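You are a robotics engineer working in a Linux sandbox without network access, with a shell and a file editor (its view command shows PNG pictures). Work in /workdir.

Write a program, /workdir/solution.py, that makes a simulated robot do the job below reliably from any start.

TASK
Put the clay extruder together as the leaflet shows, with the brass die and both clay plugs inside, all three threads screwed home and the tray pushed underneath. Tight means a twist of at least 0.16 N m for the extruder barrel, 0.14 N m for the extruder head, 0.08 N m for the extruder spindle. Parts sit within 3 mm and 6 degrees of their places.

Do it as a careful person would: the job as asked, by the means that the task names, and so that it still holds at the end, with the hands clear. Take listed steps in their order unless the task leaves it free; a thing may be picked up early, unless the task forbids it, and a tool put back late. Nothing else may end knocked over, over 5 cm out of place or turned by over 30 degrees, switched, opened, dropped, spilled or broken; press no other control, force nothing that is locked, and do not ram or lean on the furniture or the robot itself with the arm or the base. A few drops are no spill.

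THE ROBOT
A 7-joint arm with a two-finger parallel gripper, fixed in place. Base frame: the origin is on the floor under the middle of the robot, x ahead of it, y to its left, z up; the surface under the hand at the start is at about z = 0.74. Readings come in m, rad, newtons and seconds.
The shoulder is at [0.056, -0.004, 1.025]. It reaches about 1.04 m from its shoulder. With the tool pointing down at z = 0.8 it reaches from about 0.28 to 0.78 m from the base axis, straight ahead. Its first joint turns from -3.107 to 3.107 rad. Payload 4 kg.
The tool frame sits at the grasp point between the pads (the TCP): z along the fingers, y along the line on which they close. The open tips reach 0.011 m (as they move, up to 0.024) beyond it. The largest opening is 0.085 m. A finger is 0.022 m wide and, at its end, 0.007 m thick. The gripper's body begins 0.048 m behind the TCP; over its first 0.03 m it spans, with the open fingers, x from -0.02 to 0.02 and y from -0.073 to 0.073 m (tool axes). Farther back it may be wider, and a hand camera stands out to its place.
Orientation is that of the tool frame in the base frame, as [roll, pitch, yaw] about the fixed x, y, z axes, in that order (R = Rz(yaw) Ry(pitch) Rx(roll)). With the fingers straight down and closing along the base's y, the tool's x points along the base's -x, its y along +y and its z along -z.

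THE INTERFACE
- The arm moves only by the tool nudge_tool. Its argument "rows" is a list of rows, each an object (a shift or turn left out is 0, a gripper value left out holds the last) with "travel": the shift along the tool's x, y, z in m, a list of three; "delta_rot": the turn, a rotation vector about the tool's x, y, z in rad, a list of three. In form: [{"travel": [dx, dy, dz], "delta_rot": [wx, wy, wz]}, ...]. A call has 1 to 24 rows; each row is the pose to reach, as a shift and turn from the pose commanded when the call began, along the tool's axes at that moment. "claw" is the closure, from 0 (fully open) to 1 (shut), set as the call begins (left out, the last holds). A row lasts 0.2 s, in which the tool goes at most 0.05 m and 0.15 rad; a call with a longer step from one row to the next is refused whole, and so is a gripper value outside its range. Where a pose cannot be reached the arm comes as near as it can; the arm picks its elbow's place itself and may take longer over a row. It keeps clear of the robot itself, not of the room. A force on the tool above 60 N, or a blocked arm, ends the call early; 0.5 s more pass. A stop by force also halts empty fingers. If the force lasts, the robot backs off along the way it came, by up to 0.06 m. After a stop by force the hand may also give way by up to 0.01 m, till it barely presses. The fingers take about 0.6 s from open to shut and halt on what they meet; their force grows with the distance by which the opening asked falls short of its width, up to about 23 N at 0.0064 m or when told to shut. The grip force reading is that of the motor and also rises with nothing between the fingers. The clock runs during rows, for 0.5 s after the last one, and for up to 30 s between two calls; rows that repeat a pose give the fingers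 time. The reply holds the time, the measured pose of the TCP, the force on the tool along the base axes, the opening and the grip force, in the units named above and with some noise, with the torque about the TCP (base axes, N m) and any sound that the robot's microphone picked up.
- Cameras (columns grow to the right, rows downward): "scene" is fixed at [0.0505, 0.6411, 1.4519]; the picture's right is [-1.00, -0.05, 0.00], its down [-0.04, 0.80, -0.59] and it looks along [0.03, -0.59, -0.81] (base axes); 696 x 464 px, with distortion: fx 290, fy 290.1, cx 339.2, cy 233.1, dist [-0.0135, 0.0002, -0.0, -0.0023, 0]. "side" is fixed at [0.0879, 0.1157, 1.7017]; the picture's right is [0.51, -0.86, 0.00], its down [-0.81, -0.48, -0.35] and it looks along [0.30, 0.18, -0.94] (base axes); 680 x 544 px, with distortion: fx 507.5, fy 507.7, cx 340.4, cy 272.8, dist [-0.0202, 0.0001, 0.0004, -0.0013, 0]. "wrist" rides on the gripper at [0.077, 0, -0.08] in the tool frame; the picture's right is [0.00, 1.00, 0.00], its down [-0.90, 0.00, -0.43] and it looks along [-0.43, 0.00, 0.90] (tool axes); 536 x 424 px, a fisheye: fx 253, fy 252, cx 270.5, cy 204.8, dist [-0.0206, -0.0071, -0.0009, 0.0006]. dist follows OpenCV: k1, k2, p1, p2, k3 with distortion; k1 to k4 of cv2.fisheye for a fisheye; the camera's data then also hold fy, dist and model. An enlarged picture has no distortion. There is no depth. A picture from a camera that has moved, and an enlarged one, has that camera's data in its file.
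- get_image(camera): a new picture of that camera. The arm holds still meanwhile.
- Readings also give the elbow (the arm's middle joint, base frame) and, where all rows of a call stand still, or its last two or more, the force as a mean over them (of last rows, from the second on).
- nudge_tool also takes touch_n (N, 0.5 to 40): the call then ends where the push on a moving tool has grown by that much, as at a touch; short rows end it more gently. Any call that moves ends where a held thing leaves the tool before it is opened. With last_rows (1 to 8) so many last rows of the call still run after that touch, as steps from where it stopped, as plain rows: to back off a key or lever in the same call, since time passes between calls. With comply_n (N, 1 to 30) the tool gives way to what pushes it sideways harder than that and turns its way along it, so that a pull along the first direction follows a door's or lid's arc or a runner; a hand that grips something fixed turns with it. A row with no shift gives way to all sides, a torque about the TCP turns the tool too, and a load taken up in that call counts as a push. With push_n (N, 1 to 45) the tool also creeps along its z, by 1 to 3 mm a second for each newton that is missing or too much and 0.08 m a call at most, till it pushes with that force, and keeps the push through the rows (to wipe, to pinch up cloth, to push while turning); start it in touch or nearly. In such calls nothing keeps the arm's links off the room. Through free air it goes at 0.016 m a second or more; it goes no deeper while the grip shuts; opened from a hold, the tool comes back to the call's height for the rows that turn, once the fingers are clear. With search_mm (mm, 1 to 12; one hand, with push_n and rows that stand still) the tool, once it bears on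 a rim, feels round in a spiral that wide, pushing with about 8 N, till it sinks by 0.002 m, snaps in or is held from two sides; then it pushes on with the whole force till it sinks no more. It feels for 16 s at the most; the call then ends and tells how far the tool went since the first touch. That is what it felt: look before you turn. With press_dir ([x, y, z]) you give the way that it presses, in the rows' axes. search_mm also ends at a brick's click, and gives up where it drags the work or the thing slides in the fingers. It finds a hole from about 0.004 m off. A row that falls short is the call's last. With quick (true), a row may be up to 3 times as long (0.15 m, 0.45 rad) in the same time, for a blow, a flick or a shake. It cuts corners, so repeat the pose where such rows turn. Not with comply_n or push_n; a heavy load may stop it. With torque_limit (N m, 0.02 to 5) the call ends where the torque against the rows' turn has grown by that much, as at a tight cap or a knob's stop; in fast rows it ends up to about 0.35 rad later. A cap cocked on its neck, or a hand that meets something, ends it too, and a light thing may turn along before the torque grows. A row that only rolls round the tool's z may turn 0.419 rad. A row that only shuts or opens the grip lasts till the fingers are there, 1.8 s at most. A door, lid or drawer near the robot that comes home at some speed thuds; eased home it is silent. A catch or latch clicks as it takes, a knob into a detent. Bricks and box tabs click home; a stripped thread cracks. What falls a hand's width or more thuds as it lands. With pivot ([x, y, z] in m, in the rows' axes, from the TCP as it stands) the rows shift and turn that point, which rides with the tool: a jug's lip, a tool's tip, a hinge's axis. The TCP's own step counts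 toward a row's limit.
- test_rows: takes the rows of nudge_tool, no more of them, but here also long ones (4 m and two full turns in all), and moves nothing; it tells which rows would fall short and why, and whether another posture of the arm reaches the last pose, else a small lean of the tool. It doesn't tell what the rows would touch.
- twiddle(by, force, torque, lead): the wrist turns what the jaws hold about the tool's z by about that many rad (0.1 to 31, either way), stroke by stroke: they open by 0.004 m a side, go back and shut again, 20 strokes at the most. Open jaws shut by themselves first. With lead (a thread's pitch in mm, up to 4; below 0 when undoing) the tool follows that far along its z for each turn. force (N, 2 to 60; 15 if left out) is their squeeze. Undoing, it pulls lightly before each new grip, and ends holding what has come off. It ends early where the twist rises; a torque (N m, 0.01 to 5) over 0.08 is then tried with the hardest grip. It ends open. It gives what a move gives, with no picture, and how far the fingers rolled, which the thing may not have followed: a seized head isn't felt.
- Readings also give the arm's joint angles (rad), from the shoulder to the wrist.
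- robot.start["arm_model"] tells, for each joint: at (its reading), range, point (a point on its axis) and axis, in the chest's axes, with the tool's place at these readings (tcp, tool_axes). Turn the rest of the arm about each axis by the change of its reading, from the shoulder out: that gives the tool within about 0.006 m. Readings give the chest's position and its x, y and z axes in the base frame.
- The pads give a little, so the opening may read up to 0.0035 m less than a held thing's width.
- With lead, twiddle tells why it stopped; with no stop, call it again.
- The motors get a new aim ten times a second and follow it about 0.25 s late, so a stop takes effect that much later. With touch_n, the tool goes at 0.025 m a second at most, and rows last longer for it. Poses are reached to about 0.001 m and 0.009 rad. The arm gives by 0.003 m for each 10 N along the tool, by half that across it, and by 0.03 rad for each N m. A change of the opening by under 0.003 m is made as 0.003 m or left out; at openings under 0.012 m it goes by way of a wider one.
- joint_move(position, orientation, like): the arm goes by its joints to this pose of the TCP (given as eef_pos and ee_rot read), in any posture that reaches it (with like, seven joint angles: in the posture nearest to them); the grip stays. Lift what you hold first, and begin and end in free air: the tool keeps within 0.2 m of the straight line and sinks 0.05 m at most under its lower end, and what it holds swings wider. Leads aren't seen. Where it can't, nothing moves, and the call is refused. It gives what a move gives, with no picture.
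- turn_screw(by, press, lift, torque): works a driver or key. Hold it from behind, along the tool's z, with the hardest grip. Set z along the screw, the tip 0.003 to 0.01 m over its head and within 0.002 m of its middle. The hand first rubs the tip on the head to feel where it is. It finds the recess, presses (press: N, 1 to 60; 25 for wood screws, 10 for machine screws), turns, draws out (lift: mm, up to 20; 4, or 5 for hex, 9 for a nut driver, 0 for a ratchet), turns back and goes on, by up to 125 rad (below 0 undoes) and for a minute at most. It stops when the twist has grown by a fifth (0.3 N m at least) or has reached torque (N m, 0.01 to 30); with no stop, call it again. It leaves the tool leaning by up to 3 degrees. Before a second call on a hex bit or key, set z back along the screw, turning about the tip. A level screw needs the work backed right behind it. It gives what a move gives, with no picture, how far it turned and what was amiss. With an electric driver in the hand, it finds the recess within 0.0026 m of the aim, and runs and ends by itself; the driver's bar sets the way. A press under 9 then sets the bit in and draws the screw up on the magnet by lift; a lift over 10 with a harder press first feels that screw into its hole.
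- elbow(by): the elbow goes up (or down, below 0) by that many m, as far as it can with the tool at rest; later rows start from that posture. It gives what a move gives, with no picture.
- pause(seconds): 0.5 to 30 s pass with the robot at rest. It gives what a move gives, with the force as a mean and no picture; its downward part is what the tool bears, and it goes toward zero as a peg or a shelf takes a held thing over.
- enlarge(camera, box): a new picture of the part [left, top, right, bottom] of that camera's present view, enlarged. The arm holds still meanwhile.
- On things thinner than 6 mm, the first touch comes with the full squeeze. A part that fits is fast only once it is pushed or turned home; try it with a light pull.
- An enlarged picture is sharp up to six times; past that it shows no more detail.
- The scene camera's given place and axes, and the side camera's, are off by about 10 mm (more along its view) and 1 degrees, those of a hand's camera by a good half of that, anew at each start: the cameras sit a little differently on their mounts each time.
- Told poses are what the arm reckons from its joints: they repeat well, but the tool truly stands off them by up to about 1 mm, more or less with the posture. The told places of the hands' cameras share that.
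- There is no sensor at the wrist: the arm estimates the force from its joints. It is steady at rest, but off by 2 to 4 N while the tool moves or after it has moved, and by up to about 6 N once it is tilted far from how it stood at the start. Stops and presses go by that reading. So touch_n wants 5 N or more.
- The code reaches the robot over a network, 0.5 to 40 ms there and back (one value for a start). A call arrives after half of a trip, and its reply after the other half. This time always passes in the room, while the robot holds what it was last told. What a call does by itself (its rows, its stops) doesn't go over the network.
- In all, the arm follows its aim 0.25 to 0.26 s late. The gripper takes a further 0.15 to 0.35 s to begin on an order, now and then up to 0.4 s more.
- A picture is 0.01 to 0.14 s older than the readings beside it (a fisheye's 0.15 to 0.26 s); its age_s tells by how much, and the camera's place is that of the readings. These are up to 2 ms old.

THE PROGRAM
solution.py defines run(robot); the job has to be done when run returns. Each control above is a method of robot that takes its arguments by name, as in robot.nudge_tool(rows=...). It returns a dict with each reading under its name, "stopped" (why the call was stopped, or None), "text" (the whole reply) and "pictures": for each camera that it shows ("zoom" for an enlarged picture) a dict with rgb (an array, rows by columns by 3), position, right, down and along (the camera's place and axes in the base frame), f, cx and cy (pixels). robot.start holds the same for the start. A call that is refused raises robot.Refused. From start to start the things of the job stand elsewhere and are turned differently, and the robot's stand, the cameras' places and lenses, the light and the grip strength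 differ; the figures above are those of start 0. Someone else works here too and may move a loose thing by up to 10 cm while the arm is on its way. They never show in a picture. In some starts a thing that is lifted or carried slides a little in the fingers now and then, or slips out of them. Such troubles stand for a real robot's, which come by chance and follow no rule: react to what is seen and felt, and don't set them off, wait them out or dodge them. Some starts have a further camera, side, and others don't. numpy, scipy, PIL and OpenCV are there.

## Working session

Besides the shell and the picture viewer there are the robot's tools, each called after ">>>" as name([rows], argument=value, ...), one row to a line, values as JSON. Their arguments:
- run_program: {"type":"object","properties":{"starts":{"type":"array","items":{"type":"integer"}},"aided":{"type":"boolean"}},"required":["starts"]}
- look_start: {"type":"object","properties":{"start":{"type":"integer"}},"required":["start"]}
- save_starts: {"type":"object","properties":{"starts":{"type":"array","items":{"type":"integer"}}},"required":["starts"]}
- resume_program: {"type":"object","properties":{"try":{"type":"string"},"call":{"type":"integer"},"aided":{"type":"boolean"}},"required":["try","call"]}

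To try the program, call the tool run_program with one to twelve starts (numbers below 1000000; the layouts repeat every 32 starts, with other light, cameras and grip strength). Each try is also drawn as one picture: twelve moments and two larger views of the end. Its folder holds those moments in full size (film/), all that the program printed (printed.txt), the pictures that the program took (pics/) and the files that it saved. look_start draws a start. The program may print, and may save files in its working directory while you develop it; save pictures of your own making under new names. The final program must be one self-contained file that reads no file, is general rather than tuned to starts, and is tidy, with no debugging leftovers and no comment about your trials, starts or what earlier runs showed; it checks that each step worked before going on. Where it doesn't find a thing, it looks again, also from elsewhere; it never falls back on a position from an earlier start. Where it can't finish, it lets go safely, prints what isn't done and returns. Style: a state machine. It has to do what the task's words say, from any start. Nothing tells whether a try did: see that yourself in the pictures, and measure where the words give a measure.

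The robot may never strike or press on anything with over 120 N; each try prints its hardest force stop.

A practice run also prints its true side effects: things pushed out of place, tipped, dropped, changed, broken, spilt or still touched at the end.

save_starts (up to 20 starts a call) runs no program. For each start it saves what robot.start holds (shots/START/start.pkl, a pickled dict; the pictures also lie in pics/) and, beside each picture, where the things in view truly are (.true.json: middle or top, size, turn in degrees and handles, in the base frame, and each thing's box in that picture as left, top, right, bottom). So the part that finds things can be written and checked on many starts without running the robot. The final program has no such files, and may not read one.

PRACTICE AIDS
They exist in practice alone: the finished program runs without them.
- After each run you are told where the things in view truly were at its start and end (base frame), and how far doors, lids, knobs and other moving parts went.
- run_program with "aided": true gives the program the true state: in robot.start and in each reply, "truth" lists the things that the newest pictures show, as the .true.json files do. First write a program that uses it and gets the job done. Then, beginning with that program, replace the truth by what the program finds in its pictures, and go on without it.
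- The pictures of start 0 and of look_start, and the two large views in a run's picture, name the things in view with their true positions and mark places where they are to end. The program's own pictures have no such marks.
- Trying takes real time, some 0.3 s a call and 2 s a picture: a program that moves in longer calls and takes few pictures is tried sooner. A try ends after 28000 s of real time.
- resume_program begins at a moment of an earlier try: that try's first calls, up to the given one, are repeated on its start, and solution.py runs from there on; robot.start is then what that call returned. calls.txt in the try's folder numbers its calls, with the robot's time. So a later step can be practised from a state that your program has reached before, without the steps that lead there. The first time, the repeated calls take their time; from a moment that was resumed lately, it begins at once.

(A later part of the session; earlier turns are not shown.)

```bash
cd /workdir && cat src/40_scene.py src/45_look.py src/47_chart.py
```

```text
# ---------------------------------------------------------------- what is on the table

@dataclass(frozen=True)
class Pinch:
    """A way to hold a round part, in mm and degrees."""
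    width: float
    height: float       # of the point on the part's axis that lies between the pads
    inset: float        # how far the fingertips pass that point
    leans: tuple        # of the tool from the part's axis; 0 is from the top
    offset: float = 0   # of the pads, away from the table, so that their corners clear it


@dataclass(frozen=True)
class Kind:
    name: str
    shape: Shape
    colours: tuple = ()
    rests: tuple = (0,)         # tilts in which it may be found
    period: int = 0             # the turn about its axis after which it looks the same; 0 if round
    pinches: tuple = ()
    set_downs: tuple = (0,)     # tilts at which it may be let go on the table, the best first


def either_way(*leans):
    return tuple(side * lean for lean in leans for side in (1, -1))


SLIGHT = (0, *either_way(8, 16), 26)
ANY_WAY = (0, 12, 24, 36, 90, 147, 163, 180)
KINDS = {kind.name: kind for kind in [
    Kind("stand", STAND),
    Kind("holder", HOLDER),
    Kind("tray", TRAY, ("yellow",), (0,), 180, (Pinch(2.6, 14, 4, either_way(32, 40)),)),
    Kind("barrel", BARREL, ("grey",), (0, 84, 95, 106, 180), 0,
         (Pinch(44, 74, 12, SLIGHT), Pinch(44, 48, 13, either_way(45, 60, 75, 90)),
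          Pinch(44, 48, 6, either_way(45, 60, 75, 90)), Pinch(44, 42, 13, either_way(110, 135)),
          Pinch(44, 42, 6, either_way(110, 135))), (0, 95)),
    Kind("head", HEAD, ("red",), ANY_WAY, 0,
         (Pinch(55, 11, 6, SLIGHT), Pinch(55, 13, 6, either_way(45, 60), 3),
          Pinch(24.8, 23, 5, SLIGHT), Pinch(55, 7, 8, either_way(90, 110, 135, 160))), (0, 25, 50, 90)),
    Kind("die", DIE, ("yellow",), ANY_WAY, 0,
         (Pinch(41, 12.5, 5.5, SLIGHT), Pinch(41, 12, 4, either_way(45, 60), 4),
          Pinch(41, 9, 10, either_way(90)), Pinch(41, 4.5, 3.5, either_way(135), 5)), (0, 25, 50, 90)),
    Kind("other die", DIE, ("red", "blue"), (0, 12, 24, 36)),
    Kind("spindle", SPINDLE, ("grey",), (0, 74, 180), 60,
         (Pinch(41, 61, 9, SLIGHT), Pinch(41, 61, 8, either_way(35, 50, 75)),
          Pinch(12, 25, 8, either_way(105, 120, 135, 150))), (74, 55, 35)),
    Kind("piston", PISTON, ("green",), (0, 12, 24, 36, 90, 107, 124, 180), 0,
         (Pinch(16, 20, 7, SLIGHT), Pinch(16, 21, 4, either_way(45), 3),
          Pinch(35, 5, 8, either_way(90, 110, 135, 160))), (0, 25, 50, 90)),
    Kind("plug", PLUG, ("grey",), (0, 15, 30, 60, 75, 90), 0,
         (Pinch(34, 19, 6, SLIGHT), Pinch(34, 15, 7, either_way(45, 60, 90))), (0, 30, 90))]}


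def all_round(pose):
    """The pose, turned about its own axis in steps."""
    level = np.cross(pose.z, UP)
    if np.linalg.norm(level) > 0.05:
        pose = Pose.of(pose.p, pose.z, level)
    return [pose @ spun(angle * DEG) for angle in range(0, 360, 15)]


@dataclass(eq=False)
class Thing:
    kind: Kind
    pose: Pose

    shape = property(lambda self: self.kind.shape)
    name = property(lambda self: self.kind.name)
    centre = property(lambda self: self.pose.outer(self.shape.middle))
    points = property(lambda self: self.pose.outer(self.shape.skin))
    tilt = property(lambda self: angle_between(self.pose.z, UP))

    def alike(self):
        """The poses in which the thing would offer the same hold."""
        if self.kind.period and self.tilt < 25 * DEG:
            return [self.pose @ spun(angle * DEG) for angle in range(0, 360, self.kind.period)]
        if self.shape is PLUG:
            return all_round(self.pose) + all_round(self.pose.shifted(PLUG.height * self.pose.z) @ pitched(np.pi))
        return all_round(self.pose)


class Scene:
    def __init__(self):
        self.stand = None           # the stand's pose
        self.stack = []             # (kind, height) of the parts that are in place
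        self.loose = []
        self.boards = []
        self.clutter = np.zeros((0, 3))
        self.table = None           # the outline of the table's top

    def on_stand(self, height, depth=0.0):
        return self.stand @ Pose(np.array([0, depth, height]) * MM)

    def fixed(self):
        if self.stand is None:
            return []
        return [Thing(kind, self.on_stand(height)) for kind, height in [(KINDS["stand"], 0), *self.stack]]

    def top(self):
        """The highest part of the stack that shows from all sides."""
        return [thing for thing in self.fixed() if thing.shape in (STAND, BARREL, HEAD)][-1]

    def all(self, name):
        return [thing for thing in self.loose if thing.name == name]

    @contextmanager
    def including(self, thing):
        """Counts the thing as an obstacle for a while."""
        self.loose.append(thing)
        try:
            yield
        finally:
            self.loose.remove(thing)

    def floor(self, points, margin=0.0):
        """The height of the table, the board or the stand's plate under each point."""
        height = np.full(np.shape(points)[:-1], TABLE_Z)
        slabs = [(board, BOARD, BOARD_TOP) for board in self.boards]
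        for pose, shape, top in slabs + [(self.stand, STAND, PLATE_TOP)] * bool(self.stand):
            over = (np.abs(pose.inner(points)[..., :2]) < shape.high[:2] + margin).all(-1)
            height = np.where(over, TABLE_Z + top, height)
        return height

    def resting(self, shape, pose):
        """The pose, raised or lowered until the shape touches the table or a board."""
        points = pose.outer(shape.skin)
        return pose.shifted(UP * (self.floor(points) - points[:, 2]).max())

    def near(self, point, *without):
        """(shape, pose) of the things that may hide what is at the point."""
        return [(thing.shape, thing.pose) for thing in self.fixed() + self.loose
                if thing not in without and thing.shape is not HOLDER
                and np.linalg.norm((thing.centre - point)[:2]) < 0.13]

    def room(self, *without):
        clouds = [thing.points for thing in self.fixed() + self.loose if thing not in without]
        return Room(self, np.vstack(clouds + [self.clutter]))


def hand_boxes(opening):
    """Low and high corners (tool frame) of boxes round the fingers, links, camera and wrist."""
    def paired(boxes):
        return np.vstack([boxes, np.array(boxes)[:, [0, 4, 2, 3, 1, 5]] * [1, -1, 1, 1, -1, 1]])

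    y, tip = opening / 2 / MM, fingertip(opening) / MM
    crank = 34 * DEG - np.arcsin((y - 4.9) / 57.1)
    out, back = 37.6 + 31.8 * np.cos(crank), -77 + 31.8 * np.sin(crank)
    finger = [[-11, y, tip - 8, 11, y + 7.5, tip], [-11, y, tip - 40, 11, y + 15, tip - 7],
              [-16, y, tip - 56, 16, y + 17, tip - 38]]
    links = [[-14, 0, -100, 14, y + 32.5, tip - 44], [-14, 0, -100, 14, out, back],
             [-14, 0, -100, 14, (out + y + 40) / 2, (back + tip - 37) / 2], [-20, 0, -100, 20, y + 15, tip - 50]]
    body = [[-20, -42, -100, 20, 42, -68], [-42, -42, -360, 42, 42, -95], [-53, -20, -120, 0, 20, -80],
            [0, -15, -125, 98, 15, -78], [0, -46, -172, 78, 46, -128]]
    boxes = np.vstack([paired(finger), paired(links), body]) * MM
    return boxes[:, :3], boxes[:, 3:]


class Room:
    """Tells how near the hand and its load come to everything else."""
    FAR = 0.03
    SHARES = np.array(np.meshgrid(*[[0, 0.5, 1]] * 3)).reshape(3, -1).T

    def __init__(self, scene, points):
        self.scene = scene
        self.points = points

    def distance(self, frame, low, high):
        local = frame.inner(self.points)
        local = local[((local > low.min(0) - self.FAR) & (local < high.max(0) + self.FAR)).all(1)]
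        outside = np.maximum(np.maximum(low[:, None] - local, local - high[:, None]), 0)
        return np.sqrt((outside ** 2).sum(2).min(initial=self.FAR ** 2))

    def headroom(self, frame, low, high):
        """How high each box is over the table and the boards."""
        points = frame.outer(low[:, None] + self.SHARES * (high - low)[:, None])
        return (points[..., 2] - self.scene.floor(points, 4 * MM)).min(1)

    def gap(self, tool, opening):
        """The hand's clearance; the fingers may come nearer to the table than the rest."""
        low, high = hand_boxes(opening)
        headroom = self.headroom(tool, low, high)
        least = min(4 * (headroom[:6].min() - 1 * MM), headroom[6:].min() - 5 * MM)
        return least if least <= 0 else min(least, self.distance(tool, low, high))

    def load_gap(self, shape, pose):
        low, high = shape.low[None], shape.high[None]
        return min(self.headroom(pose, low, high)[0], self.distance(pose, low, high))


# ---------------------------------------------------------------- finding a thing's pose

def resting_guesses(scene, kind, eye, spot):
    """The poses in which a thing can lie with its patch of colour in line with eye and spot."""
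    patch = UP * 61 * MM if kind.shape is SPINDLE else kind.shape.middle
    guesses = []
    for tilt in kind.rests:
        if tilt % 180:
            ways = range(0, 360, 6 if kind.shape.size > 0.075 else 24 if tilt < 30 else 15)
        else:
            ways = range(0, kind.period, 5) or [0]
        for way in ways:
            pose = spun(way * DEG) @ pitched(tilt * DEG) @ spun(30 * DEG)
            height = spot[2]
            for _ in range(2):
                point = eye + (spot - eye) * (height - eye[2]) / (spot[2] - eye[2])
                pose = scene.resting(kind.shape, Pose(point - pose.R @ patch, pose.R))
                height = pose.outer(patch)[2]
            guesses.append(pose)
    return guesses


def find_pose(scene, kind, view, eye, spot, beside=()):
    """The best fit of a thing that lies somehow near the line from the eye to the spot."""
    reach = 6 * MM + 0.16 * kind.shape.size
    guesses = search(kind.shape, view, resting_guesses(scene, kind, eye, spot), grid(reach), beside)
    level = [pose for sign in (1, -1) for pose in [p for p in guesses if sign * p.z[2] > 0.999][:1]]
    fits = []
    for pose in level + [pose for pose in guesses[:5] if pose not in level]:
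        flat = pose in level
        prior = spread([5, 5, 1.5], [1, 1, 5]) if flat else spread([5, 5, 2.5], [6, 6, 6])
        fit = refine(kind.shape, view, scene.resting(kind.shape, pose), prior, beside)
        fits.append(replace(fit, merit=fit.merit + 3 * flat))
    return max(fits, key=lambda fit: fit.merit, default=Fit(Pose(spot)))


def calibrate(camera, views, spot):
    """Finds the camera's true mount, and the stand's pose, from several views of the stand."""
    points = STAND.points[::25]

    def unknowns(x):
        return nudged(camera.told_mount, x[:6], camera.told_mount.p), Pose(np.r_[x[6:8], TABLE_Z]) @ spun(x[8])

    def misfit(x):
        mount, pose = unknowns(x)
        errors = [unit((tool @ mount).inner(pose.outer(points))) - seen for tool, seen in sights]
        return np.r_[np.ravel(errors) / 0.01, x[:3] / (8 * MM), x[3:6] / (0.7 * DEG)]

    def sight(view, stand, turns, depths, reach):
        guesses = [(stand @ spun(angle * DEG)).shifted(depth * MM * unit(stand.p - view.eye.p))
                   for angle in turns for depth in depths]
        return fit_shape(STAND, view, guesses, grid(reach), spread([6, 6, 8], [1, 1, 2]))

    camera.mount = camera.told_mount
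    rough = max((sight(view, Pose(np.r_[spot[:2], TABLE_Z]), range(0, 180, 4), (-24, -8, 8, 24), 0.04)
                 for view in views[:2]), key=lambda fit: fit.merit).pose
    x = np.r_[np.zeros(6), rough.p[:2], bearing(rough.x)]
    for turns, depths, reach in (((0, -2, 2), range(-36, 37, 6), 0.03), ((0,), (0,), 6 * MM), ((0,), (0,), 3 * MM)):
        ways = [[sight(view, unknowns(x)[1] @ spun(flip), turns, depths, reach) for view in views]
                for flip in (0, np.pi)]
        flip = np.argmax([sum(fit.merit for fit in fits) for fits in ways])
        log('calibrate', np.round([[fit.support for fit in fits] for fits in ways], 2).tolist())
        x[8] += flip * np.pi
        sights = [(view.told @ camera.told_mount.inverse(), unit(view.eye.inner(fit.pose.outer(points))))
                  for view, fit in zip(views, ways[flip]) if fit.support > 0.45]
        if len(sights) < 3:
            raise Setback("the stand is not seen well enough to measure it")
        x = least_squares(misfit, x, loss="soft_l1", x_scale=0.01).x
        camera.mount = unknowns(x)[0]
    return unknowns(x)[1]


# ---------------------------------------------------------------- charting the table by colour

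# Tints (log red/green, log blue/green, brightness), from glare to shade.
PALETTE = {
    "table": [(-.12, -.24, -.05), (-.09, -.21, 0), (-.18, -.28, -.11), (-.2, -.25, -.2)],
    "wood": [(.11, -.32, .07), (.16, -.42, .04), (.22, -.5, -.04), (.32, -.62, -.12)],
    "teal": [(-.18, .01, -.01), (-.09, -.03, .02), (-.29, .05, -.1), (-.35, 0, -.3)],
    "yellow": [(.04, -.55, .09), (.08, -.8, .05), (.16, -1.15, -.01), (.28, -1.55, -.13)],
    "grey": [(0, 0, .14), (.03, -.13, .07), (.02, -.08, .02), (.07, -.08, -.04), (.08, -.06, -.12),
             (.05, 0, -.3)],
    "green": [(-.13, -.4, .03), (-.33, -.36, 0), (-.55, -.5, -.05), (-.9, -.75, -.15)],
    "red": [(.3, -.16, .04), (.7, -.28, -.05), (1.3, -.33, -.17)],
    "blue": [(-.45, .2, .06), (-.85, .6, -.08)]}


def colour_names(view):
    """The palette's name for each pixel, with table and wood taken as the light's measure."""
    logs = np.log(view.smooth + 8)
    a, b, light = logs[..., 0] - logs[..., 1], logs[..., 2] - logs[..., 1], logs.mean(2) / 4
    tints = np.dstack([a, b, light])
    table = (a < -0.05) & (b < -0.1) & (light > 0.875)
    wood = (a > 0.05) & (a < 0.3) & (b > -0.65) & (b < -0.22) & (light > 1.15)
    if min(table.sum(), wood.sum()) > 500:
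        tints -= (np.median(tints[table], 0) + np.median(tints[wood], 0)) / 2 - [0.01, -0.3, 0]
    else:
        tints -= [0, 0, 1.2]
    gaps = [np.min([((tints - np.float32(tint)) ** 2).sum(2) for tint in shades], 0)
            for shades in PALETTE.values()]
    return np.array(list(PALETTE))[np.argmin(gaps, 0)]


def disc(radius):
    return cv2.getStructuringElement(cv2.MORPH_ELLIPSE, (2 * round(radius / Chart.CELL) + 1,) * 2)


def patches(mask, least_radius, least_area):
    """The mask's connected patches, less what is thinner than the radius, the largest first."""
    opened = cv2.morphologyEx(mask.astype(np.uint8), cv2.MORPH_OPEN, disc(least_radius))
    _, labels, stats, _ = cv2.connectedComponentsWithStats(opened)
    areas = stats[1:, cv2.CC_STAT_AREA] * Chart.CELL ** 2
    return [Chart.GRID[labels == k + 1] for k in np.argsort(-areas) if areas[k] > least_area]


def outline_of(points):
    return cv2.convexHull(np.float32(points[:, :2]))[:, 0]


def depth_inside(outline, points):
    """How far the points lie inside a convex outline."""
    sides = unit(np.roll(outline, -1, 0) - outline)
    inward = sides[:, ::-1] * [-1, 1]
    return (np.asarray(points)[..., :2] @ inward.T - (outline * inward).sum(1)).min(-1)


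class Chart:
    """A wide view's colours, laid out on the plane of the boards' tops."""
    CELL = 3 * MM
    REACH = 1.2
    GRID = np.dstack(np.meshgrid(*[np.arange(-REACH, REACH, CELL)] * 2, [TABLE_Z + BOARD_TOP]))

    def __init__(self, view):
        self.view, self.eye = view, view.eye.p
        self.near = np.linalg.norm(self.GRID[..., :2] - self.eye[:2], axis=2)
        seen = self.near < 0.7
        seen[seen] = view.shows(self.GRID[seen])
        u, v = np.round(view.pixels(self.GRID[seen])).astype(int).T
        names = colour_names(view)[v, u]
        self.masks = {name: np.zeros_like(seen) for name in PALETTE}
        for name, mask in self.masks.items():
            mask[seen] = names == name

    @classmethod
    def area(cls, outline):
        cells = np.round((outline + cls.REACH) / cls.CELL).astype(np.int32)
        return cv2.fillConvexPoly(np.zeros(cls.GRID.shape[:2], np.uint8), cells, 1)

    def shadow(self, points):
        """Where the points appear on the chart."""
        rays = points - self.eye
        return self.eye + rays * ((TABLE_Z + BOARD_TOP - self.eye[2]) / rays[:, 2:])

    def claim(self, points, colours=PALETTE):
        """Takes what the points cover off the chart."""
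        area = cv2.dilate(self.area(outline_of(self.shadow(points))), disc(3 * MM)) > 0
        for colour in colours:
            self.masks[colour][area] = False

    def is_bare(self, points):
        """Whether the view shows nothing but table or wood at all these points."""
        cells = np.clip((self.shadow(points)[:, :2] + self.REACH) / self.CELL, 0, len(self.near) - 1)
        column, row = cells.astype(int).T
        return (self.masks["table"][row, column] | self.masks["wood"][row, column]).all()


@dataclass
class Sighting:
    """A patch of colour that may be a part."""
    colour: str
    chart: Chart
    spot: np.ndarray


def next_sighting(charts, colour, area):
    """The patch of that colour in the area that is likeliest to be a part, or None."""
    def doubt(sighting):
        spot, eye = sighting.spot, sighting.chart.eye
        ray = spot + np.linspace(0, 0.07, 8)[:, None] * unit(eye - spot)
        glare = any(chart.is_bare(ray) for chart in charts)
        return glare + np.linalg.norm((spot - eye)[:2])

    for radius in (12 * MM, 3 * MM):
        found = [Sighting(colour, chart, patch.mean(0)) for chart in charts
                 for patch in patches(chart.masks[colour] & area & (chart.near < 0.45), radius, 4e-4)]
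        if found:
            return min(found, key=doubt)
    return None


def anywhere(charts, colour):
    return np.any([chart.masks[colour] for chart in charts], 0)


def find_table(charts):
    found = patches(anywhere(charts, "table"), 9 * MM, 0.01)
    if not found:
        raise Setback("the table is not in view")
    return outline_of(np.vstack(found))


def find_boards(charts, table):
    boards = []
    for patch in patches(anywhere(charts, "wood") & (Chart.area(table) > 0), 15 * MM, 0.04):
        centre, (width, length), angle = cv2.minAreaRect(np.float32(patch[:, :2]))
        guess = Pose(np.r_[centre, TABLE_Z]) @ spun((angle + 90 * (width > length)) * DEG)
        view = min(charts, key=lambda chart: np.linalg.norm(chart.eye - guess.p)).view
        guesses = [guess @ spun(step * DEG) for step in range(-6, 7, 2)]
        boards.append(fit_shape(BOARD, view, guesses, grid(0.02), spread([8, 8, 1], [0.2, 0.2, 3])).pose)
    return boards


def find_leaflet(chart, table):
    """Points on the leaflet, which leans back from the edge that faces the camera."""
    paper = np.any([chart.masks[colour] for colour in ("grey", "red", "teal")], 0) & (Chart.area(table) > 0)
    paper = cv2.morphologyEx(paper.astype(np.uint8), cv2.MORPH_CLOSE, disc(6 * MM))
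    for patch in patches(ndimage.binary_fill_holes(paper), 33 * MM, 0.03)[:1]:
        corners = cv2.approxPolyDP(outline_of(patch), 4 * MM, True)[:, 0]
        sides = np.roll(corners, -1, 0) - corners
        k = np.argmax(sides[:, ::-1] * [-1, 1] @ unit(patch.mean(0)[:2] - chart.eye[:2]))
        foot = Pose(np.r_[corners[k], TABLE_Z]) @ spun(bearing(sides[k]))
        along = np.arange(-0.03, np.linalg.norm(sides[k]) + 0.03, 8 * MM)
        return foot.outer([[x, 0.36 * z, z] for x in along for z in np.arange(0, 0.28, 8 * MM)])
    return np.zeros((0, 3))


def find_cloth(charts, table):
    """Points on a box round any yellow thing that is too large to be a part."""
    found = patches(anywhere(charts, "yellow") & (Chart.area(table) > 0), 21 * MM, 0.018)[:1]
    return np.vstack([np.zeros((0, 3))] + [patch[::5] + z * UP for patch in found for z in (0, 0.03, 0.06)])
```

```bash
cd /workdir && cat src/50_plan.py src/55_survey.py
```

```text
# ---------------------------------------------------------------- planning

@dataclass
class Grip:
    hold: Pose          # the part in the tool's frame
    width: float
    cost: float = 0.0

    opening = property(lambda self: self.width + (16 if self.width > 5 * MM else 10) * MM)
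    lean = property(lambda self: angle_between(self.hold.z, -UP))


def pinch_grip(point, width, inset, lean, spin=0.0, offset=0.0):
    """The grip round a point of the part, with the camera toward the bearing spin."""
    tool = Pose.of(point, -UP, heading(spin)) @ pitched(lean)
    tool = backed(tool, fingertip(width) - inset).shifted(offset * np.sign(np.sin(2 * lean)) * tool.x)
    return Grip(tool.inverse(), width)


def grips(kind):
    """Round parts are held across their axis; the tray by an end wall, toward the hand's side."""
    found = []
    for rank, pinch in enumerate(kind.pinches):
        for lean, spin in product(pinch.leans, (0, np.pi) if kind.shape is TRAY else (0,)):
            point = UP * pinch.height
            if kind.shape is TRAY:
                point += [-8 * np.sign(lean) * np.cos(spin), -53.7, 0]
            grip = pinch_grip(point * MM, pinch.width * MM, pinch.inset * MM, lean * DEG, spin, pinch.offset * MM)
            grip.cost = 0.3 * rank + 0.012 * (abs(lean) - abs(pinch.leans[0])) + 0.05 * (lean < 0)
            found.append(grip)
    return found


class Planner:
    LEAST_GAP = 2.5 * MM
    LEAST_SLACK = 0.06
    BACK = 0.07
    LIFT = 0.04
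    STEP = np.array([0.035, 0.035, 0.06, 0.05, 0.1, 0.08, 0.15])

    def __init__(self, kinematics, scene):
        self.kinematics = kinematics
        self.scene = scene

    def ease(self, room, stations):
        """How well the arm can take these (tool pose, opening) pairs: 0 for not at all, up to 2."""
        slack = min(self.kinematics.slack(self.kinematics.solve(tool)) for tool, _ in stations)
        if slack < self.LEAST_SLACK:
            return 0.0
        gap = np.inf
        for tool, opening in stations:
            gap = min(gap, room.gap(tool, opening))
            if gap < self.LEAST_GAP:
                return 0.0
        return 1.2 * np.tanh(gap / (10 * MM)) + 0.8 * np.tanh(slack / 0.4)

    def grasp_ease(self, room, tool, grip):
        """The ease of taking a part at this tool pose, or of leaving it there."""
        return self.ease(room, [(tool, grip.opening), (tool, grip.width),
                                (backed(tool, 0.025), grip.opening),
                                (backed(tool, self.BACK), grip.opening),
                                (tool.shifted(self.LIFT * UP), grip.width)])

    def best_tool(self, room, poses, grip, roll=0.0):
        """(ease, tool pose) for the easiest of a part's poses, best with the last joint near roll."""
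        rated = []
        for pose in poses:
            tool = pose @ grip.hold.inverse()
            ease = self.grasp_ease(room, tool, grip) * (1 - 0.8 * tool.y[2] ** 2)
            if ease:
                ease /= 1 + 0.03 * abs(self.kinematics.solve(tool)[6] - roll)
            rated.append((ease, tool))
        return max(rated, key=lambda entry: entry[0])

    def picks(self, thing):
        """The (ease, grip, tool pose) with which the thing can be taken, the best first."""
        room, poses = self.scene.room(thing), thing.alike()
        rated = [(grip, *self.best_tool(room, poses, grip)) for grip in grips(thing.kind)]
        return sorted([(ease, grip, tool) for grip, ease, tool in rated if ease],
                      key=lambda pick: pick[1].cost - pick[0])

    def direct_pick(self, thing, goals):
        """The best (grip, tool pose) that serves to take the thing and bring it to a goal, or None."""
        room, rated = self.scene.room(thing), []
        for ease, grip, tool in self.picks(thing):
            least = min(ease, self.best_tool(room, goals, grip)[0])
            if least:
                rated.append((least + 0.2 * ease - grip.cost, grip, tool))
        return max(rated, key=lambda entry: entry[0])[1:] if rated else None

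    def free_spots(self, thing):
        """Level places with room round them and within easy reach, the best first."""
        scene, base, radius = self.scene, self.kinematics.base, thing.shape.size / 2
        spots = Chart.GRID[::7, ::7].reshape(-1, 3)
        out = np.linalg.norm((spots - base)[:, :2], axis=1)
        spots = spots[(out > 0.38) & (out < 0.66) & (depth_inside(scene.table, spots) > radius + 0.02)]
        ring = np.array([(radius + 8 * MM) * heading(angle) for angle in np.arange(0, 6.2, 0.39)])
        spots = spots[np.ptp(scene.floor(spots[:, None] + ring), axis=1) == 0]
        others = scene.room(thing).points[::7, :2]
        gaps = np.array([np.linalg.norm(others - spot[:2], axis=1).min() - radius for spot in spots])
        cost = (np.linalg.norm((spots - thing.centre)[:, :2], axis=1) - 4 * np.minimum(gaps, 0.07)
                + np.abs(np.linalg.norm((spots - base)[:, :2], axis=1) - 0.53))
        return [spots[k] for k in np.argsort(cost) if gaps[k] > 0.015][:30:3]

    def berth(self, thing, grip, tilts):
        """A tool pose at which the thing, held in the grip, can be set down, or None."""
        room, spots = self.scene.room(thing), self.free_spots(thing)
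        for tilt, spot in product(tilts, spots):
            outward, poses = bearing(spot - self.kinematics.base), []
            for way in either_way(80, 110, 140) if tilt else (0,):
                pose = spun(outward + way * DEG) @ pitched(tilt * DEG)
                pose = pose.shifted(spot - pose.outer(thing.shape.middle))
                poses += all_round(self.scene.resting(thing.shape, pose).shifted(1 * MM * UP))
            ease, tool = self.best_tool(room, poses, grip)
            if ease > 0.5:
                return tool
        return None

    def roundabout_pick(self, thing):
        """A (grip, tool pose) with which the thing can be laid down more handily, or None."""
        picks = self.picks(thing)
        for tilt, (_, grip, tool) in product(thing.kind.set_downs, picks):
            if self.berth(thing, grip, [tilt]):
                return grip, tool
        return None

    def stand_shift(self):
        """A clear slide of the stand that lets the upright hand reach over it; None if it needs or has none."""
        scene, kinematics = self.scene, self.kinematics
        outward = bearing(scene.stand.p - kinematics.base)

        def reaches(shift):
            tool = Pose.of(scene.stand.p + shift + 0.27 * UP, -UP, heading(outward))
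            return kinematics.slack(kinematics.solve(tool)) > 2 * self.LEAST_SLACK

        if reaches(0):
            return None
        others = scene.stand.inner(np.vstack([thing.points for thing in scene.loose]
                                             + [board.outer(BOARD.points) for board in scene.boards]))[:, :2]

        def gap(shift):
            return (np.abs(others - (shift @ scene.stand.R)[:2]) - STAND.high[:2]).max(1).min()

        shifts = []
        for way in range(-60, 61, 10):
            shift = np.zeros(3)
            while not reaches(shift + 8 * MM * heading(outward)) and np.linalg.norm(shift) < 0.15:
                further = shift - 3 * MM * heading(outward + way * DEG)
                if gap(further) < min(5 * MM, gap(np.zeros(3)) - 0.5 * MM):
                    break
                shift = further
            shifts.append(shift)
        best = min(shifts, key=lambda shift: shift @ heading(outward) + 0.3 * np.linalg.norm(shift))
        return best if np.linalg.norm(best) > 5 * MM else None

    def raised(self, pose, height):
        """Joint angles for the pose lifted to a height, drawn in or out as far as need be."""
        inward = -heading(bearing(pose.p - self.kinematics.base))
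        for pull in (0, 0.03, -0.03, 0.06, -0.06, 0.1, -0.1, 0.16):
            joints = self.kinematics.solve(pose.at_height(max(height, pose.p[2])).shifted(pull * inward))
            if self.kinematics.slack(joints) > 0.02:
                return joints
        return None

    def paths(self, start, joints, goal, keep_low):
        """Ways from start to goal as lists of tool poses, the lowest first."""
        first, last = (self.kinematics.solve(pose) for pose in (start, goal))
        first = joints.copy() if first is None else first
        first[6] = joints[6] + wrap(first[6] - joints[6])
        back = (start.p - goal.p) * [1, 1, 0]
        vias = [[]]
        if keep_low and np.linalg.norm(back) > 0.16:
            vias = [[goal.shifted(distance * unit(back))] for distance in (0.11, 0.15)] + vias
        for height, via in product((0, *np.arange(min(start.p[2], goal.p[2]) + 0.02, 1.2, 0.025)), vias):
            low = max(height, start.p[2])
            stops = [first, self.raised(start, height),
                     *(self.raised(pose.at_height(z), 0) for pose in via if low < goal.p[2]
                       for z in (low, goal.p[2])),
                     self.raised(goal, height), last]
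            if all(stop is not None for stop in stops):
                path = np.vstack([np.linspace(a, b, int(np.abs((b - a) / self.STEP).max()) + 2)[1:]
                                  for a, b in zip(stops, stops[1:])])
                yield [self.kinematics.chain(point)[0] for point in path[:-1]] + [goal]

    def route(self, start, joints, goal, clearance, keep_low=False):
        """The lowest way that keeps clear; only near its ends may it be as tight as they are."""
        ends = [(start.p, clearance(start)), (goal.p, clearance(goal))]
        if self.kinematics.slack(self.kinematics.solve(goal)) < 0 or ends[1][1] < 1 * MM:
            raise Setback("a pose is out of reach")

        def needed(pose):
            return min(gap - 2 * MM + 0.2 * max(np.linalg.norm(pose.p - point) - 0.03, 0) for point, gap in ends)

        for margin in (18 * MM, 9 * MM):
            for poses in self.paths(start, joints, goal, keep_low):
                if all(clearance(pose) >= min(margin, needed(pose)) for pose in poses):
                    return poses
        raise Setback("no clear way for the arm")


# ---------------------------------------------------------------- moving and looking

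class Worker:
    """Moves the hand clear of what is known, and looks at things."""
    CLOSE_LOOKS = list(product((0, 45, -45, 90, -90), ((0, 25), (25, 0), (45, 15)), (0.3, 0.37)))
    STAND_LOOKS = list(product((0, 45, -45), ((0, 15), (0, 0), (25, 0), (12, -8), (40, 5)), (0.3, 0.36, 0.42)))

    def __init__(self, robot):
        self.arm = Arm(robot)
        self.camera = Camera(self.arm)
        self.scene = Scene()
        self.planner = Planner(self.arm.kinematics, self.scene)
        self.base = self.arm.kinematics.base
        self.held = None
        self.grip = None

    def hold(self, thing, grip=None):
        """Notes what the hand holds, and how; None for nothing."""
        self.held, self.grip = thing, grip or self.grip
        self.camera.load = [(thing.shape, self.grip.hold)] if thing else []

    def held_pose(self):
        return self.arm.pose @ self.grip.hold

    def clearance(self, room, tool):
        gap = room.gap(tool, self.arm.width)
        return min(gap, room.load_gap(self.held.shape, tool @ self.grip.hold)) if self.held else gap

    def travel(self, goal):
        room = self.scene.room(self.held)
        route = self.planner.route(self.arm.pose, self.arm.joints, goal,
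                                   lambda tool: self.clearance(room, tool), bool(self.held))
        stopped = self.arm.sweep(route, step=0.025 if self.held else 0.04)
        if stopped:
            raise Setback(f"the arm was stopped on its way: {stopped}")
        self.arm.elbow_up()

    def viewpoint(self, point, distance, side, lean, slant):
        """The tool pose that shows the point from a distance; angles in degrees.

        Side turns the camera from the far side of the hand, lean tips the hand outward and
        slant is the angle between the tool's z and the line of sight.
        """
        outward = bearing(point - self.base)
        R = turn(lean * DEG * heading(outward - np.pi / 2)) @ Pose.of(point, -UP, heading(outward + side * DEG)).R
        ahead = self.camera.mount.p + distance * np.array([-np.sin(slant * DEG), 0, np.cos(slant * DEG)])
        return Pose(point - R @ ahead, R)

    def take_viewpoint(self, point, choices, hiders=(), size=0.04, floor=0.0):
        """Goes to the first handy one of the (side, (lean, slant), distance) choices.

        A region of that size is to be in view, and hand and load are to stay over the floor.
        """
        room = self.scene.room(self.held)
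        probes = point + 0.015 * UP + np.array([size / 2 * heading(k * np.pi / 4) for k in range(8)])

        def merit(tool):
            lowest = min(tool.p[2] - 0.025, (tool @ self.grip.hold).outer(self.held.shape.points)[:, 2].min()
                         if self.held else np.inf)
            ease = self.planner.ease(room, [(tool, self.arm.width)])
            if not ease or lowest < floor or self.held and self.clearance(room, tool) < 0.02:
                return 0.0
            return min(ease, 1.4) / (3 - 2 * Outlook(self.camera, tool).shows(probes, hiders).mean())

        tool = max((self.viewpoint(point, distance, side, *angles) for side, angles, distance in choices), key=merit)
        if not merit(tool):
            raise Setback("there is no place to look from")
        self.travel(tool)

    def chart(self, azimuth, distance=0.57, angles=(12, 12)):
        point = self.base + distance * heading(azimuth) + TABLE_Z * UP
        self.take_viewpoint(point, [(0, angles, 0.48), (0, (angles[0] + 8, angles[1] + 8), 0.46)])
        return Chart(self.camera.wide())

    def find_stand(self):
        """Looks round for the stand. The first time, it serves to measure the camera's mount."""
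        known = self.scene.stand
        first = bearing((known or self.arm.pose).p - self.base)
        for swivel in (0, 35, -35, 70, -70):
            found = patches(self.chart(first + swivel * DEG).masks["teal"], 6 * MM, 0.008)
            log('teal', [(len(p), p.mean(0)) for p in found])
            for patch in found:
                spot = np.r_[cv2.minAreaRect(np.float32(patch[:, :2]))[0], TABLE_Z]
                if np.linalg.norm((spot - self.base)[:2]) > 0.85:
                    continue
                if known is None:
                    self.scene.stand = self.measure_stand(spot + 0.03 * UP)
                    return
                if self.refind_stand(Pose(spot, known.R), 0.05, 44) and self.refind_stand(self.scene.stand):
                    return
        raise Setback("the stand is not to be seen")

    def measure_stand(self, spot):
        views = []
        with self.scene.including(Thing(KINDS["stand"], levelled(Pose(spot)))):
            for side, near in ((100, 0.21), (35, 0.26), (-35, 0.21), (-100, 0.26)):
                self.take_viewpoint(spot, product([side], [(0, 22), (10, 22), (20, 22), (30, 22)],
                                                  [near, near + 0.07]))
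                views.append(self.camera.close_up(spot, 0.21))
        return calibrate(self.camera, views, spot)

    def refind_stand(self, guess, reach=8 * MM, turns=0):
        """Looks for the stand within that reach, and so many degrees, of a guess. Tells whether it is there."""
        scene, point = self.scene, guess.p + 0.03 * UP
        stack = [(kind.shape, guess.shifted(height * MM * UP)) for kind, height in scene.stack]
        crown = max(thing.points[:, 2].max() for thing in scene.fixed())
        self.take_viewpoint(point, self.STAND_LOOKS, stack, 0.15, crown + 0.015)
        view = self.camera.close_up(point, 0.2 + 2 * reach)
        guesses = [guess @ spun(angle * DEG) for angle in range(-turns, turns + 1, 4)]
        fit = fit_shape(STAND, view, guesses, grid(reach), spread([4, 4, 1], [0.3, 0.3, 3]), stack)
        log('refind stand', round(fit.support, 2), round(fit.merit), (fit.pose.p - guess.p) * 1000)
        found = fit.support > 0.45 and np.linalg.norm(fit.pose.p - guess.p) < reach
        if found:
            scene.stand = levelled(fit.pose)
        return found

    def confirm_stand(self):
        """Makes sure that the stand is where it was last seen, or finds it anew."""
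        if not (self.scene.stand and self.refind_stand(self.scene.stand)):
            self.find_stand()

    def identify(self, sighting, variant):
        """Looks closely at a patch of colour. Returns the thing that it is, or None."""
        scene, eye = self.scene, sighting.chart.eye
        point = sighting.spot + unit(eye - sighting.spot) * (0.03 if sighting.colour == "grey" else 0.01)
        beside = scene.near(point)
        self.take_viewpoint(point, self.CLOSE_LOOKS[6 * (variant % 3):], beside)
        view = self.camera.close_up(point, 0.16)
        kinds = [kind for kind in KINDS.values() if sighting.colour in kind.colours]
        fits = [(find_pose(scene, kind, view, eye, sighting.spot, beside), kind) for kind in kinds]
        fit, kind = max(fits, key=lambda entry: entry[0].merit)
        log('identify', sighting.colour, sighting.spot[:2], [(k.name, round(f.support, 2), round(f.merit)) for f, k in fits], 'T', round(angle_between(fit.pose.z, UP) / DEG), fit.pose.outer(kind.shape.middle))
        return Thing(kind, fit.pose) if fit.support > 0.38 and fit.merit > 8 else None

    def survey(self, wanted, variant):
        """Charts the table and finds the loose things; wanted holds the names of those still needed."""
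        scene = self.scene
        self.arm.set_opening(Arm.OPENING)
        self.confirm_stand()
        offset = scene.stand.p - self.base
        azimuth = bearing(offset) + (0, 9, -9)[variant % 3] * DEG
        charts = [self.chart(azimuth - 30 * DEG), self.chart(azimuth),
                  self.chart(azimuth, np.linalg.norm(offset[:2]) + 0.1, (32, 14)), self.chart(azimuth + 30 * DEG)]
        scene.table = find_table(charts)
        scene.boards = find_boards(charts, scene.table)
        clutter = [find_leaflet(charts[2], scene.table), find_cloth(charts, scene.table)]
        scene.clutter = np.vstack(clutter)
        scene.loose = scene.all("holder")
        known = [points for points in clutter if len(points)] + [scene.stand.outer(NECK.edges[:, :3])]
        for chart, points in product(charts, known + [thing.points for thing in scene.fixed()[1:]]):
            chart.claim(points)
        area = cv2.dilate(Chart.area(scene.table), disc(9 * MM)) > 0
        area &= np.linalg.norm((Chart.GRID - self.base)[..., :2], axis=2) < 0.92
        log('survey', 'boards', [(b.p, round(bearing(b.x) / DEG)) for b in scene.boards], 'clutter', [len(c) for c in clutter])

        for colour in ("blue", "red", "yellow", "green", "grey"):
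            for _ in range(12):
                missing = [name for name in wanted if len(scene.all(name)) < wanted.count(name)]
                if colour == "grey" and not any(colour in KINDS[name].colours for name in missing):
                    break
                sighting = next_sighting(charts, colour, area)
                if sighting is None:
                    break
                thing = self.identify(sighting, variant)
                sighting.chart.claim(sighting.spot + grid(0.02), [colour])
                if thing:
                    self.enter(thing)
                    for chart in charts:
                        chart.claim(thing.points, [colour, "grey"])

    def enter(self, thing):
        """Notes a thing, unless it is one that is known; an upright spindle stands in its holder."""
        if any(other.kind is thing.kind and np.linalg.norm(other.centre - thing.centre) < 0.02
               for other in self.scene.loose):
            return
        self.scene.loose.append(thing)
        if thing.shape is SPINDLE and thing.tilt < 10 * DEG:
            self.scene.loose = [other for other in self.scene.loose if other.shape is not HOLDER]
            self.scene.loose.append(Thing(KINDS["holder"], thing.pose))
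```

```bash
cd /workdir && cat src/60_work.py
```

```text
# ---------------------------------------------------------------- handling

class Handler(Worker):
    """Picks things up, keeps track of how they lie in the hand, and sets them down."""
    TOUCH = 7.0

    def creep(self, goal, step=2 * MM):
        """Moves slowly toward the goal. Tells whether something was touched on the way."""
        stopped = self.arm.move(goal, step=step, touch_n=self.TOUCH)
        if self.held and not self.is_holding():
            raise Setback(f"the {self.held.name} slipped out of the fingers")
        return bool(stopped)

    def is_holding(self):
        spare = 6 * MM if self.held.shape is SPINDLE else 2.5 * MM
        return max(self.grip.width - 4 * MM, 0.6 * MM) < self.arm.width < self.grip.width + spare

    def grasp(self, thing, grip, tool):
        """Goes to the thing, sees where exactly it lies, and shuts the fingers on it."""
        arm = self.arm
        if thing.shape is not SPINDLE:
            thing.pose = tool @ grip.hold
        arm.set_opening(grip.opening)
        self.travel(backed(tool, self.planner.BACK))
        view = self.camera.close_up(thing.centre, 1.2 * thing.shape.size + 0.02)
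        fit = fit_shape(thing.shape, view, [thing.pose], grid(8 * MM), spread([4, 4, 1], [3, 3, 4]),
                        self.scene.near(thing.centre, thing))
        log('take', thing.name, 'lean', round(grip.lean / DEG), round(fit.support, 2), (fit.pose.outer(thing.shape.middle) - thing.centre) * 1000, 'tilt', round(thing.tilt / DEG, 1), round(angle_between(fit.pose.z, UP) / DEG, 1))
        if fit.support < 0.33:
            raise Setback(f"the {thing.name} is no longer where it was")
        tool = fit.pose @ thing.pose.inverse() @ tool
        thing.pose = fit.pose
        arm.move(backed(tool, 0.04))
        if self.creep(tool, 5 * MM) and np.linalg.norm(arm.pose.p - tool.p) > 2.5 * MM:
            raise Setback(f"the fingers met something on their way to the {thing.name}")
        arm.set_opening(0)
        hold = arm.pose.inverse() @ thing.pose
        self.hold(thing, Grip(hold.shifted([0, grip.hold.p[1] - hold.p[1], 0]), grip.width))
        if not self.is_holding():
            self.hold(None)
            raise Setback(f"the fingers did not close on the {thing.name} as they should")

    def take(self, thing, grip, tool):
        self.grasp(thing, grip, tool)
        if self.arm.move(self.arm.pose.shifted(self.planner.LIFT * UP), step=0.012):
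            raise Setback(f"lifting the {thing.name} was stopped: {self.arm.stopped}")
        self.measure_hold()

    def measure_hold(self):
        """Sees how the held thing lies; it may have slid or turned between the pads."""
        shape, tool, guess = self.held.shape, self.arm.pose, self.held_pose()
        if not self.is_holding():
            raise Setback(f"the {self.held.name} slipped out of the fingers")
        view = self.camera.close_up(guess.outer(shape.middle), 1.2 * shape.size + 0.01)
        view.load = []
        spins = [guess @ spun(angle * DEG) for angle in (range(-30, 30, 5) if shape is SPINDLE else [0])]
        fit = fit_shape(shape, view, spins, grid(2 * MM, tool.x, tool.z), spread([2, 1, 1], [1.5, 2, 1.5], tool.R))
        pads = tool.p + (fingertip(self.grip.width) - 8 * MM) * tool.z
        turned = [nudged(fit.pose, np.r_[np.zeros(3), tool.y * angle * DEG], pads) for angle in range(-28, 29, 4)]
        slid = fit_shape(shape, view, turned, grid(9 * MM, tool.x, tool.z), spread([4, 1, 4], [1.5, 5, 1.5], tool.R), tries=6)
        log('hold', self.held.name, round(fit.support, 2), round(fit.merit), round(slid.support, 2), round(slid.merit), *(np.round(np.r_[tool.R.T @ (f.pose.outer(shape.middle) - guess.outer(shape.middle)) * 1000, tool.R.T @ np.cross(guess.z, f.pose.z) / DEG], 1) for f in (fit, slid)))
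        if slid.merit > fit.merit + 8:
            fit = slid
        if fit.support < 0.25:
            raise Setback(f"the {self.held.name} cannot be made out in the hand")
        self.hold(self.held, Grip(tool.inverse() @ fit.pose, self.grip.width))
        self.held.pose = fit.pose

    def let_go(self):
        """Opens the hand and draws it back."""
        if self.held:
            self.held.pose = self.held_pose()
            self.hold(None)
        self.arm.set_opening(max(self.grip.opening, self.arm.width + 6 * MM))
        self.draw_back()

    def draw_back(self):
        kinematics = self.arm.kinematics
        inward = -heading(bearing(self.arm.pose.p - self.base))
        self.arm.move(backed(self.arm.pose, 0.025), step=0.015)
        for pull in (0, 0.02):
            goal = backed(self.arm.aim, 0.035).shifted(pull * inward)
            if kinematics.slack(kinematics.solve(goal)) > 0:
                self.arm.move(goal)
                return

    def set_down(self):
        """Lays the held thing in a free place."""
        tool = self.planner.berth(self.held, self.grip, self.held.kind.set_downs)
        if tool is None:
            raise Setback(f"there is no place to set the {self.held.name} down")
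        self.travel(tool.shifted(0.025 * UP))
        self.creep(tool.shifted(-2 * MM * UP), 3 * MM)
        self.let_go()

    def sighting_pose(self, tool, top):
        """A pose near that of the tool from which the hand and its load leave the top in view."""
        room, points = self.scene.room(self.held), top.points[::len(top.points) // 150]
        points = points[points[:, 2] > top.points[:, 2].max() - 0.065]

        def merit(pose):
            if not self.planner.ease(room, [(pose, self.arm.width)]) or self.clearance(room, pose) < 8 * MM:
                return -1.0
            share = Outlook(self.camera, pose).shows(points).mean()
            return min(share, 0.45) - np.linalg.norm(pose.p - tool.p)

        steps = np.arange(-4, 5) * 0.045
        log('share', Outlook(self.camera, tool).shows(points).mean())
        if merit(tool) > 0.3:
            return tool
        return max((tool.shifted(shift) for shift in product(steps, steps, [0.0])), key=merit)

    def sight(self, view, top, *beside):
        """The stand's pose as it appears from here, going by one part of the stack; None if that is not seen."""
        hiders = [(thing.shape, thing.pose) for thing in [*self.scene.fixed(), *beside] if thing.kind is not top.kind]
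        spins = range(0, top.kind.period, 5) or [0]
        fit = fit_shape(top.shape, view, [top.pose @ spun(angle * DEG) for angle in spins], grid(5 * MM),
                        spread([3, 3, 0.7], [0.3, 0.3, 2]), hiders)
        crown = top.shape.height * UP
        shift = fit.pose.outer(crown) - top.pose.outer(crown)
        log('sight', top.name, round(fit.support, 2), round(fit.merit), np.round(shift * 1000, 1))
        if fit.support < 0.33 or np.linalg.norm(shift) > 8 * MM:
            return None
        return (levelled(fit.pose) if top.shape is STAND else self.scene.stand).at_height(TABLE_Z).shifted(
            shift * [0, 0, 1] if top.shape is STAND else shift)

    def slide_stand(self, shift):
        """Draws the stand over the table by its neck, or by the barrel once that is on."""
        arm, scene, planner = self.arm, self.scene, self.planner
        height, inset, leans = (95, 12, (45, 60, 75)) if len(scene.stack) > 1 else (62, 3, (0, 12, 24, 36))
        room, rated = scene.room(), []
        for lean, spin in product(either_way(*leans), range(0, 360, 15)):
            grip = pinch_grip(height * MM * UP, 44 * MM, inset * MM, lean * DEG, spin * DEG, lean / 12 * MM)
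            tool = scene.stand @ grip.hold.inverse()
            reach = planner.ease(room, [(tool, grip.opening), (backed(tool, 0.05), grip.opening)])
            slack = arm.kinematics.slack(arm.kinematics.solve(tool.shifted(shift)))
            rated.append((reach * (slack > 0.1), tool, grip))
        ease, tool, grip = max(rated, key=lambda entry: entry[0])
        if not ease:
            raise Setback("the hand cannot get at the stand")
        self.hold(None, grip)
        arm.set_opening(grip.opening)
        self.travel(backed(tool, 0.05))
        if self.creep(tool, 5 * MM):
            raise Setback("the fingers met something on their way to the stand")
        arm.set_opening(0)
        if abs(arm.width - grip.width) < 3 * MM:
            start = arm.pose
            arm.move(start.shifted(shift), step=4 * MM)
            scene.stand = scene.stand.shifted((arm.pose.p - start.p) * [1, 1, 0])
        self.let_go()
        self.confirm_stand()
```

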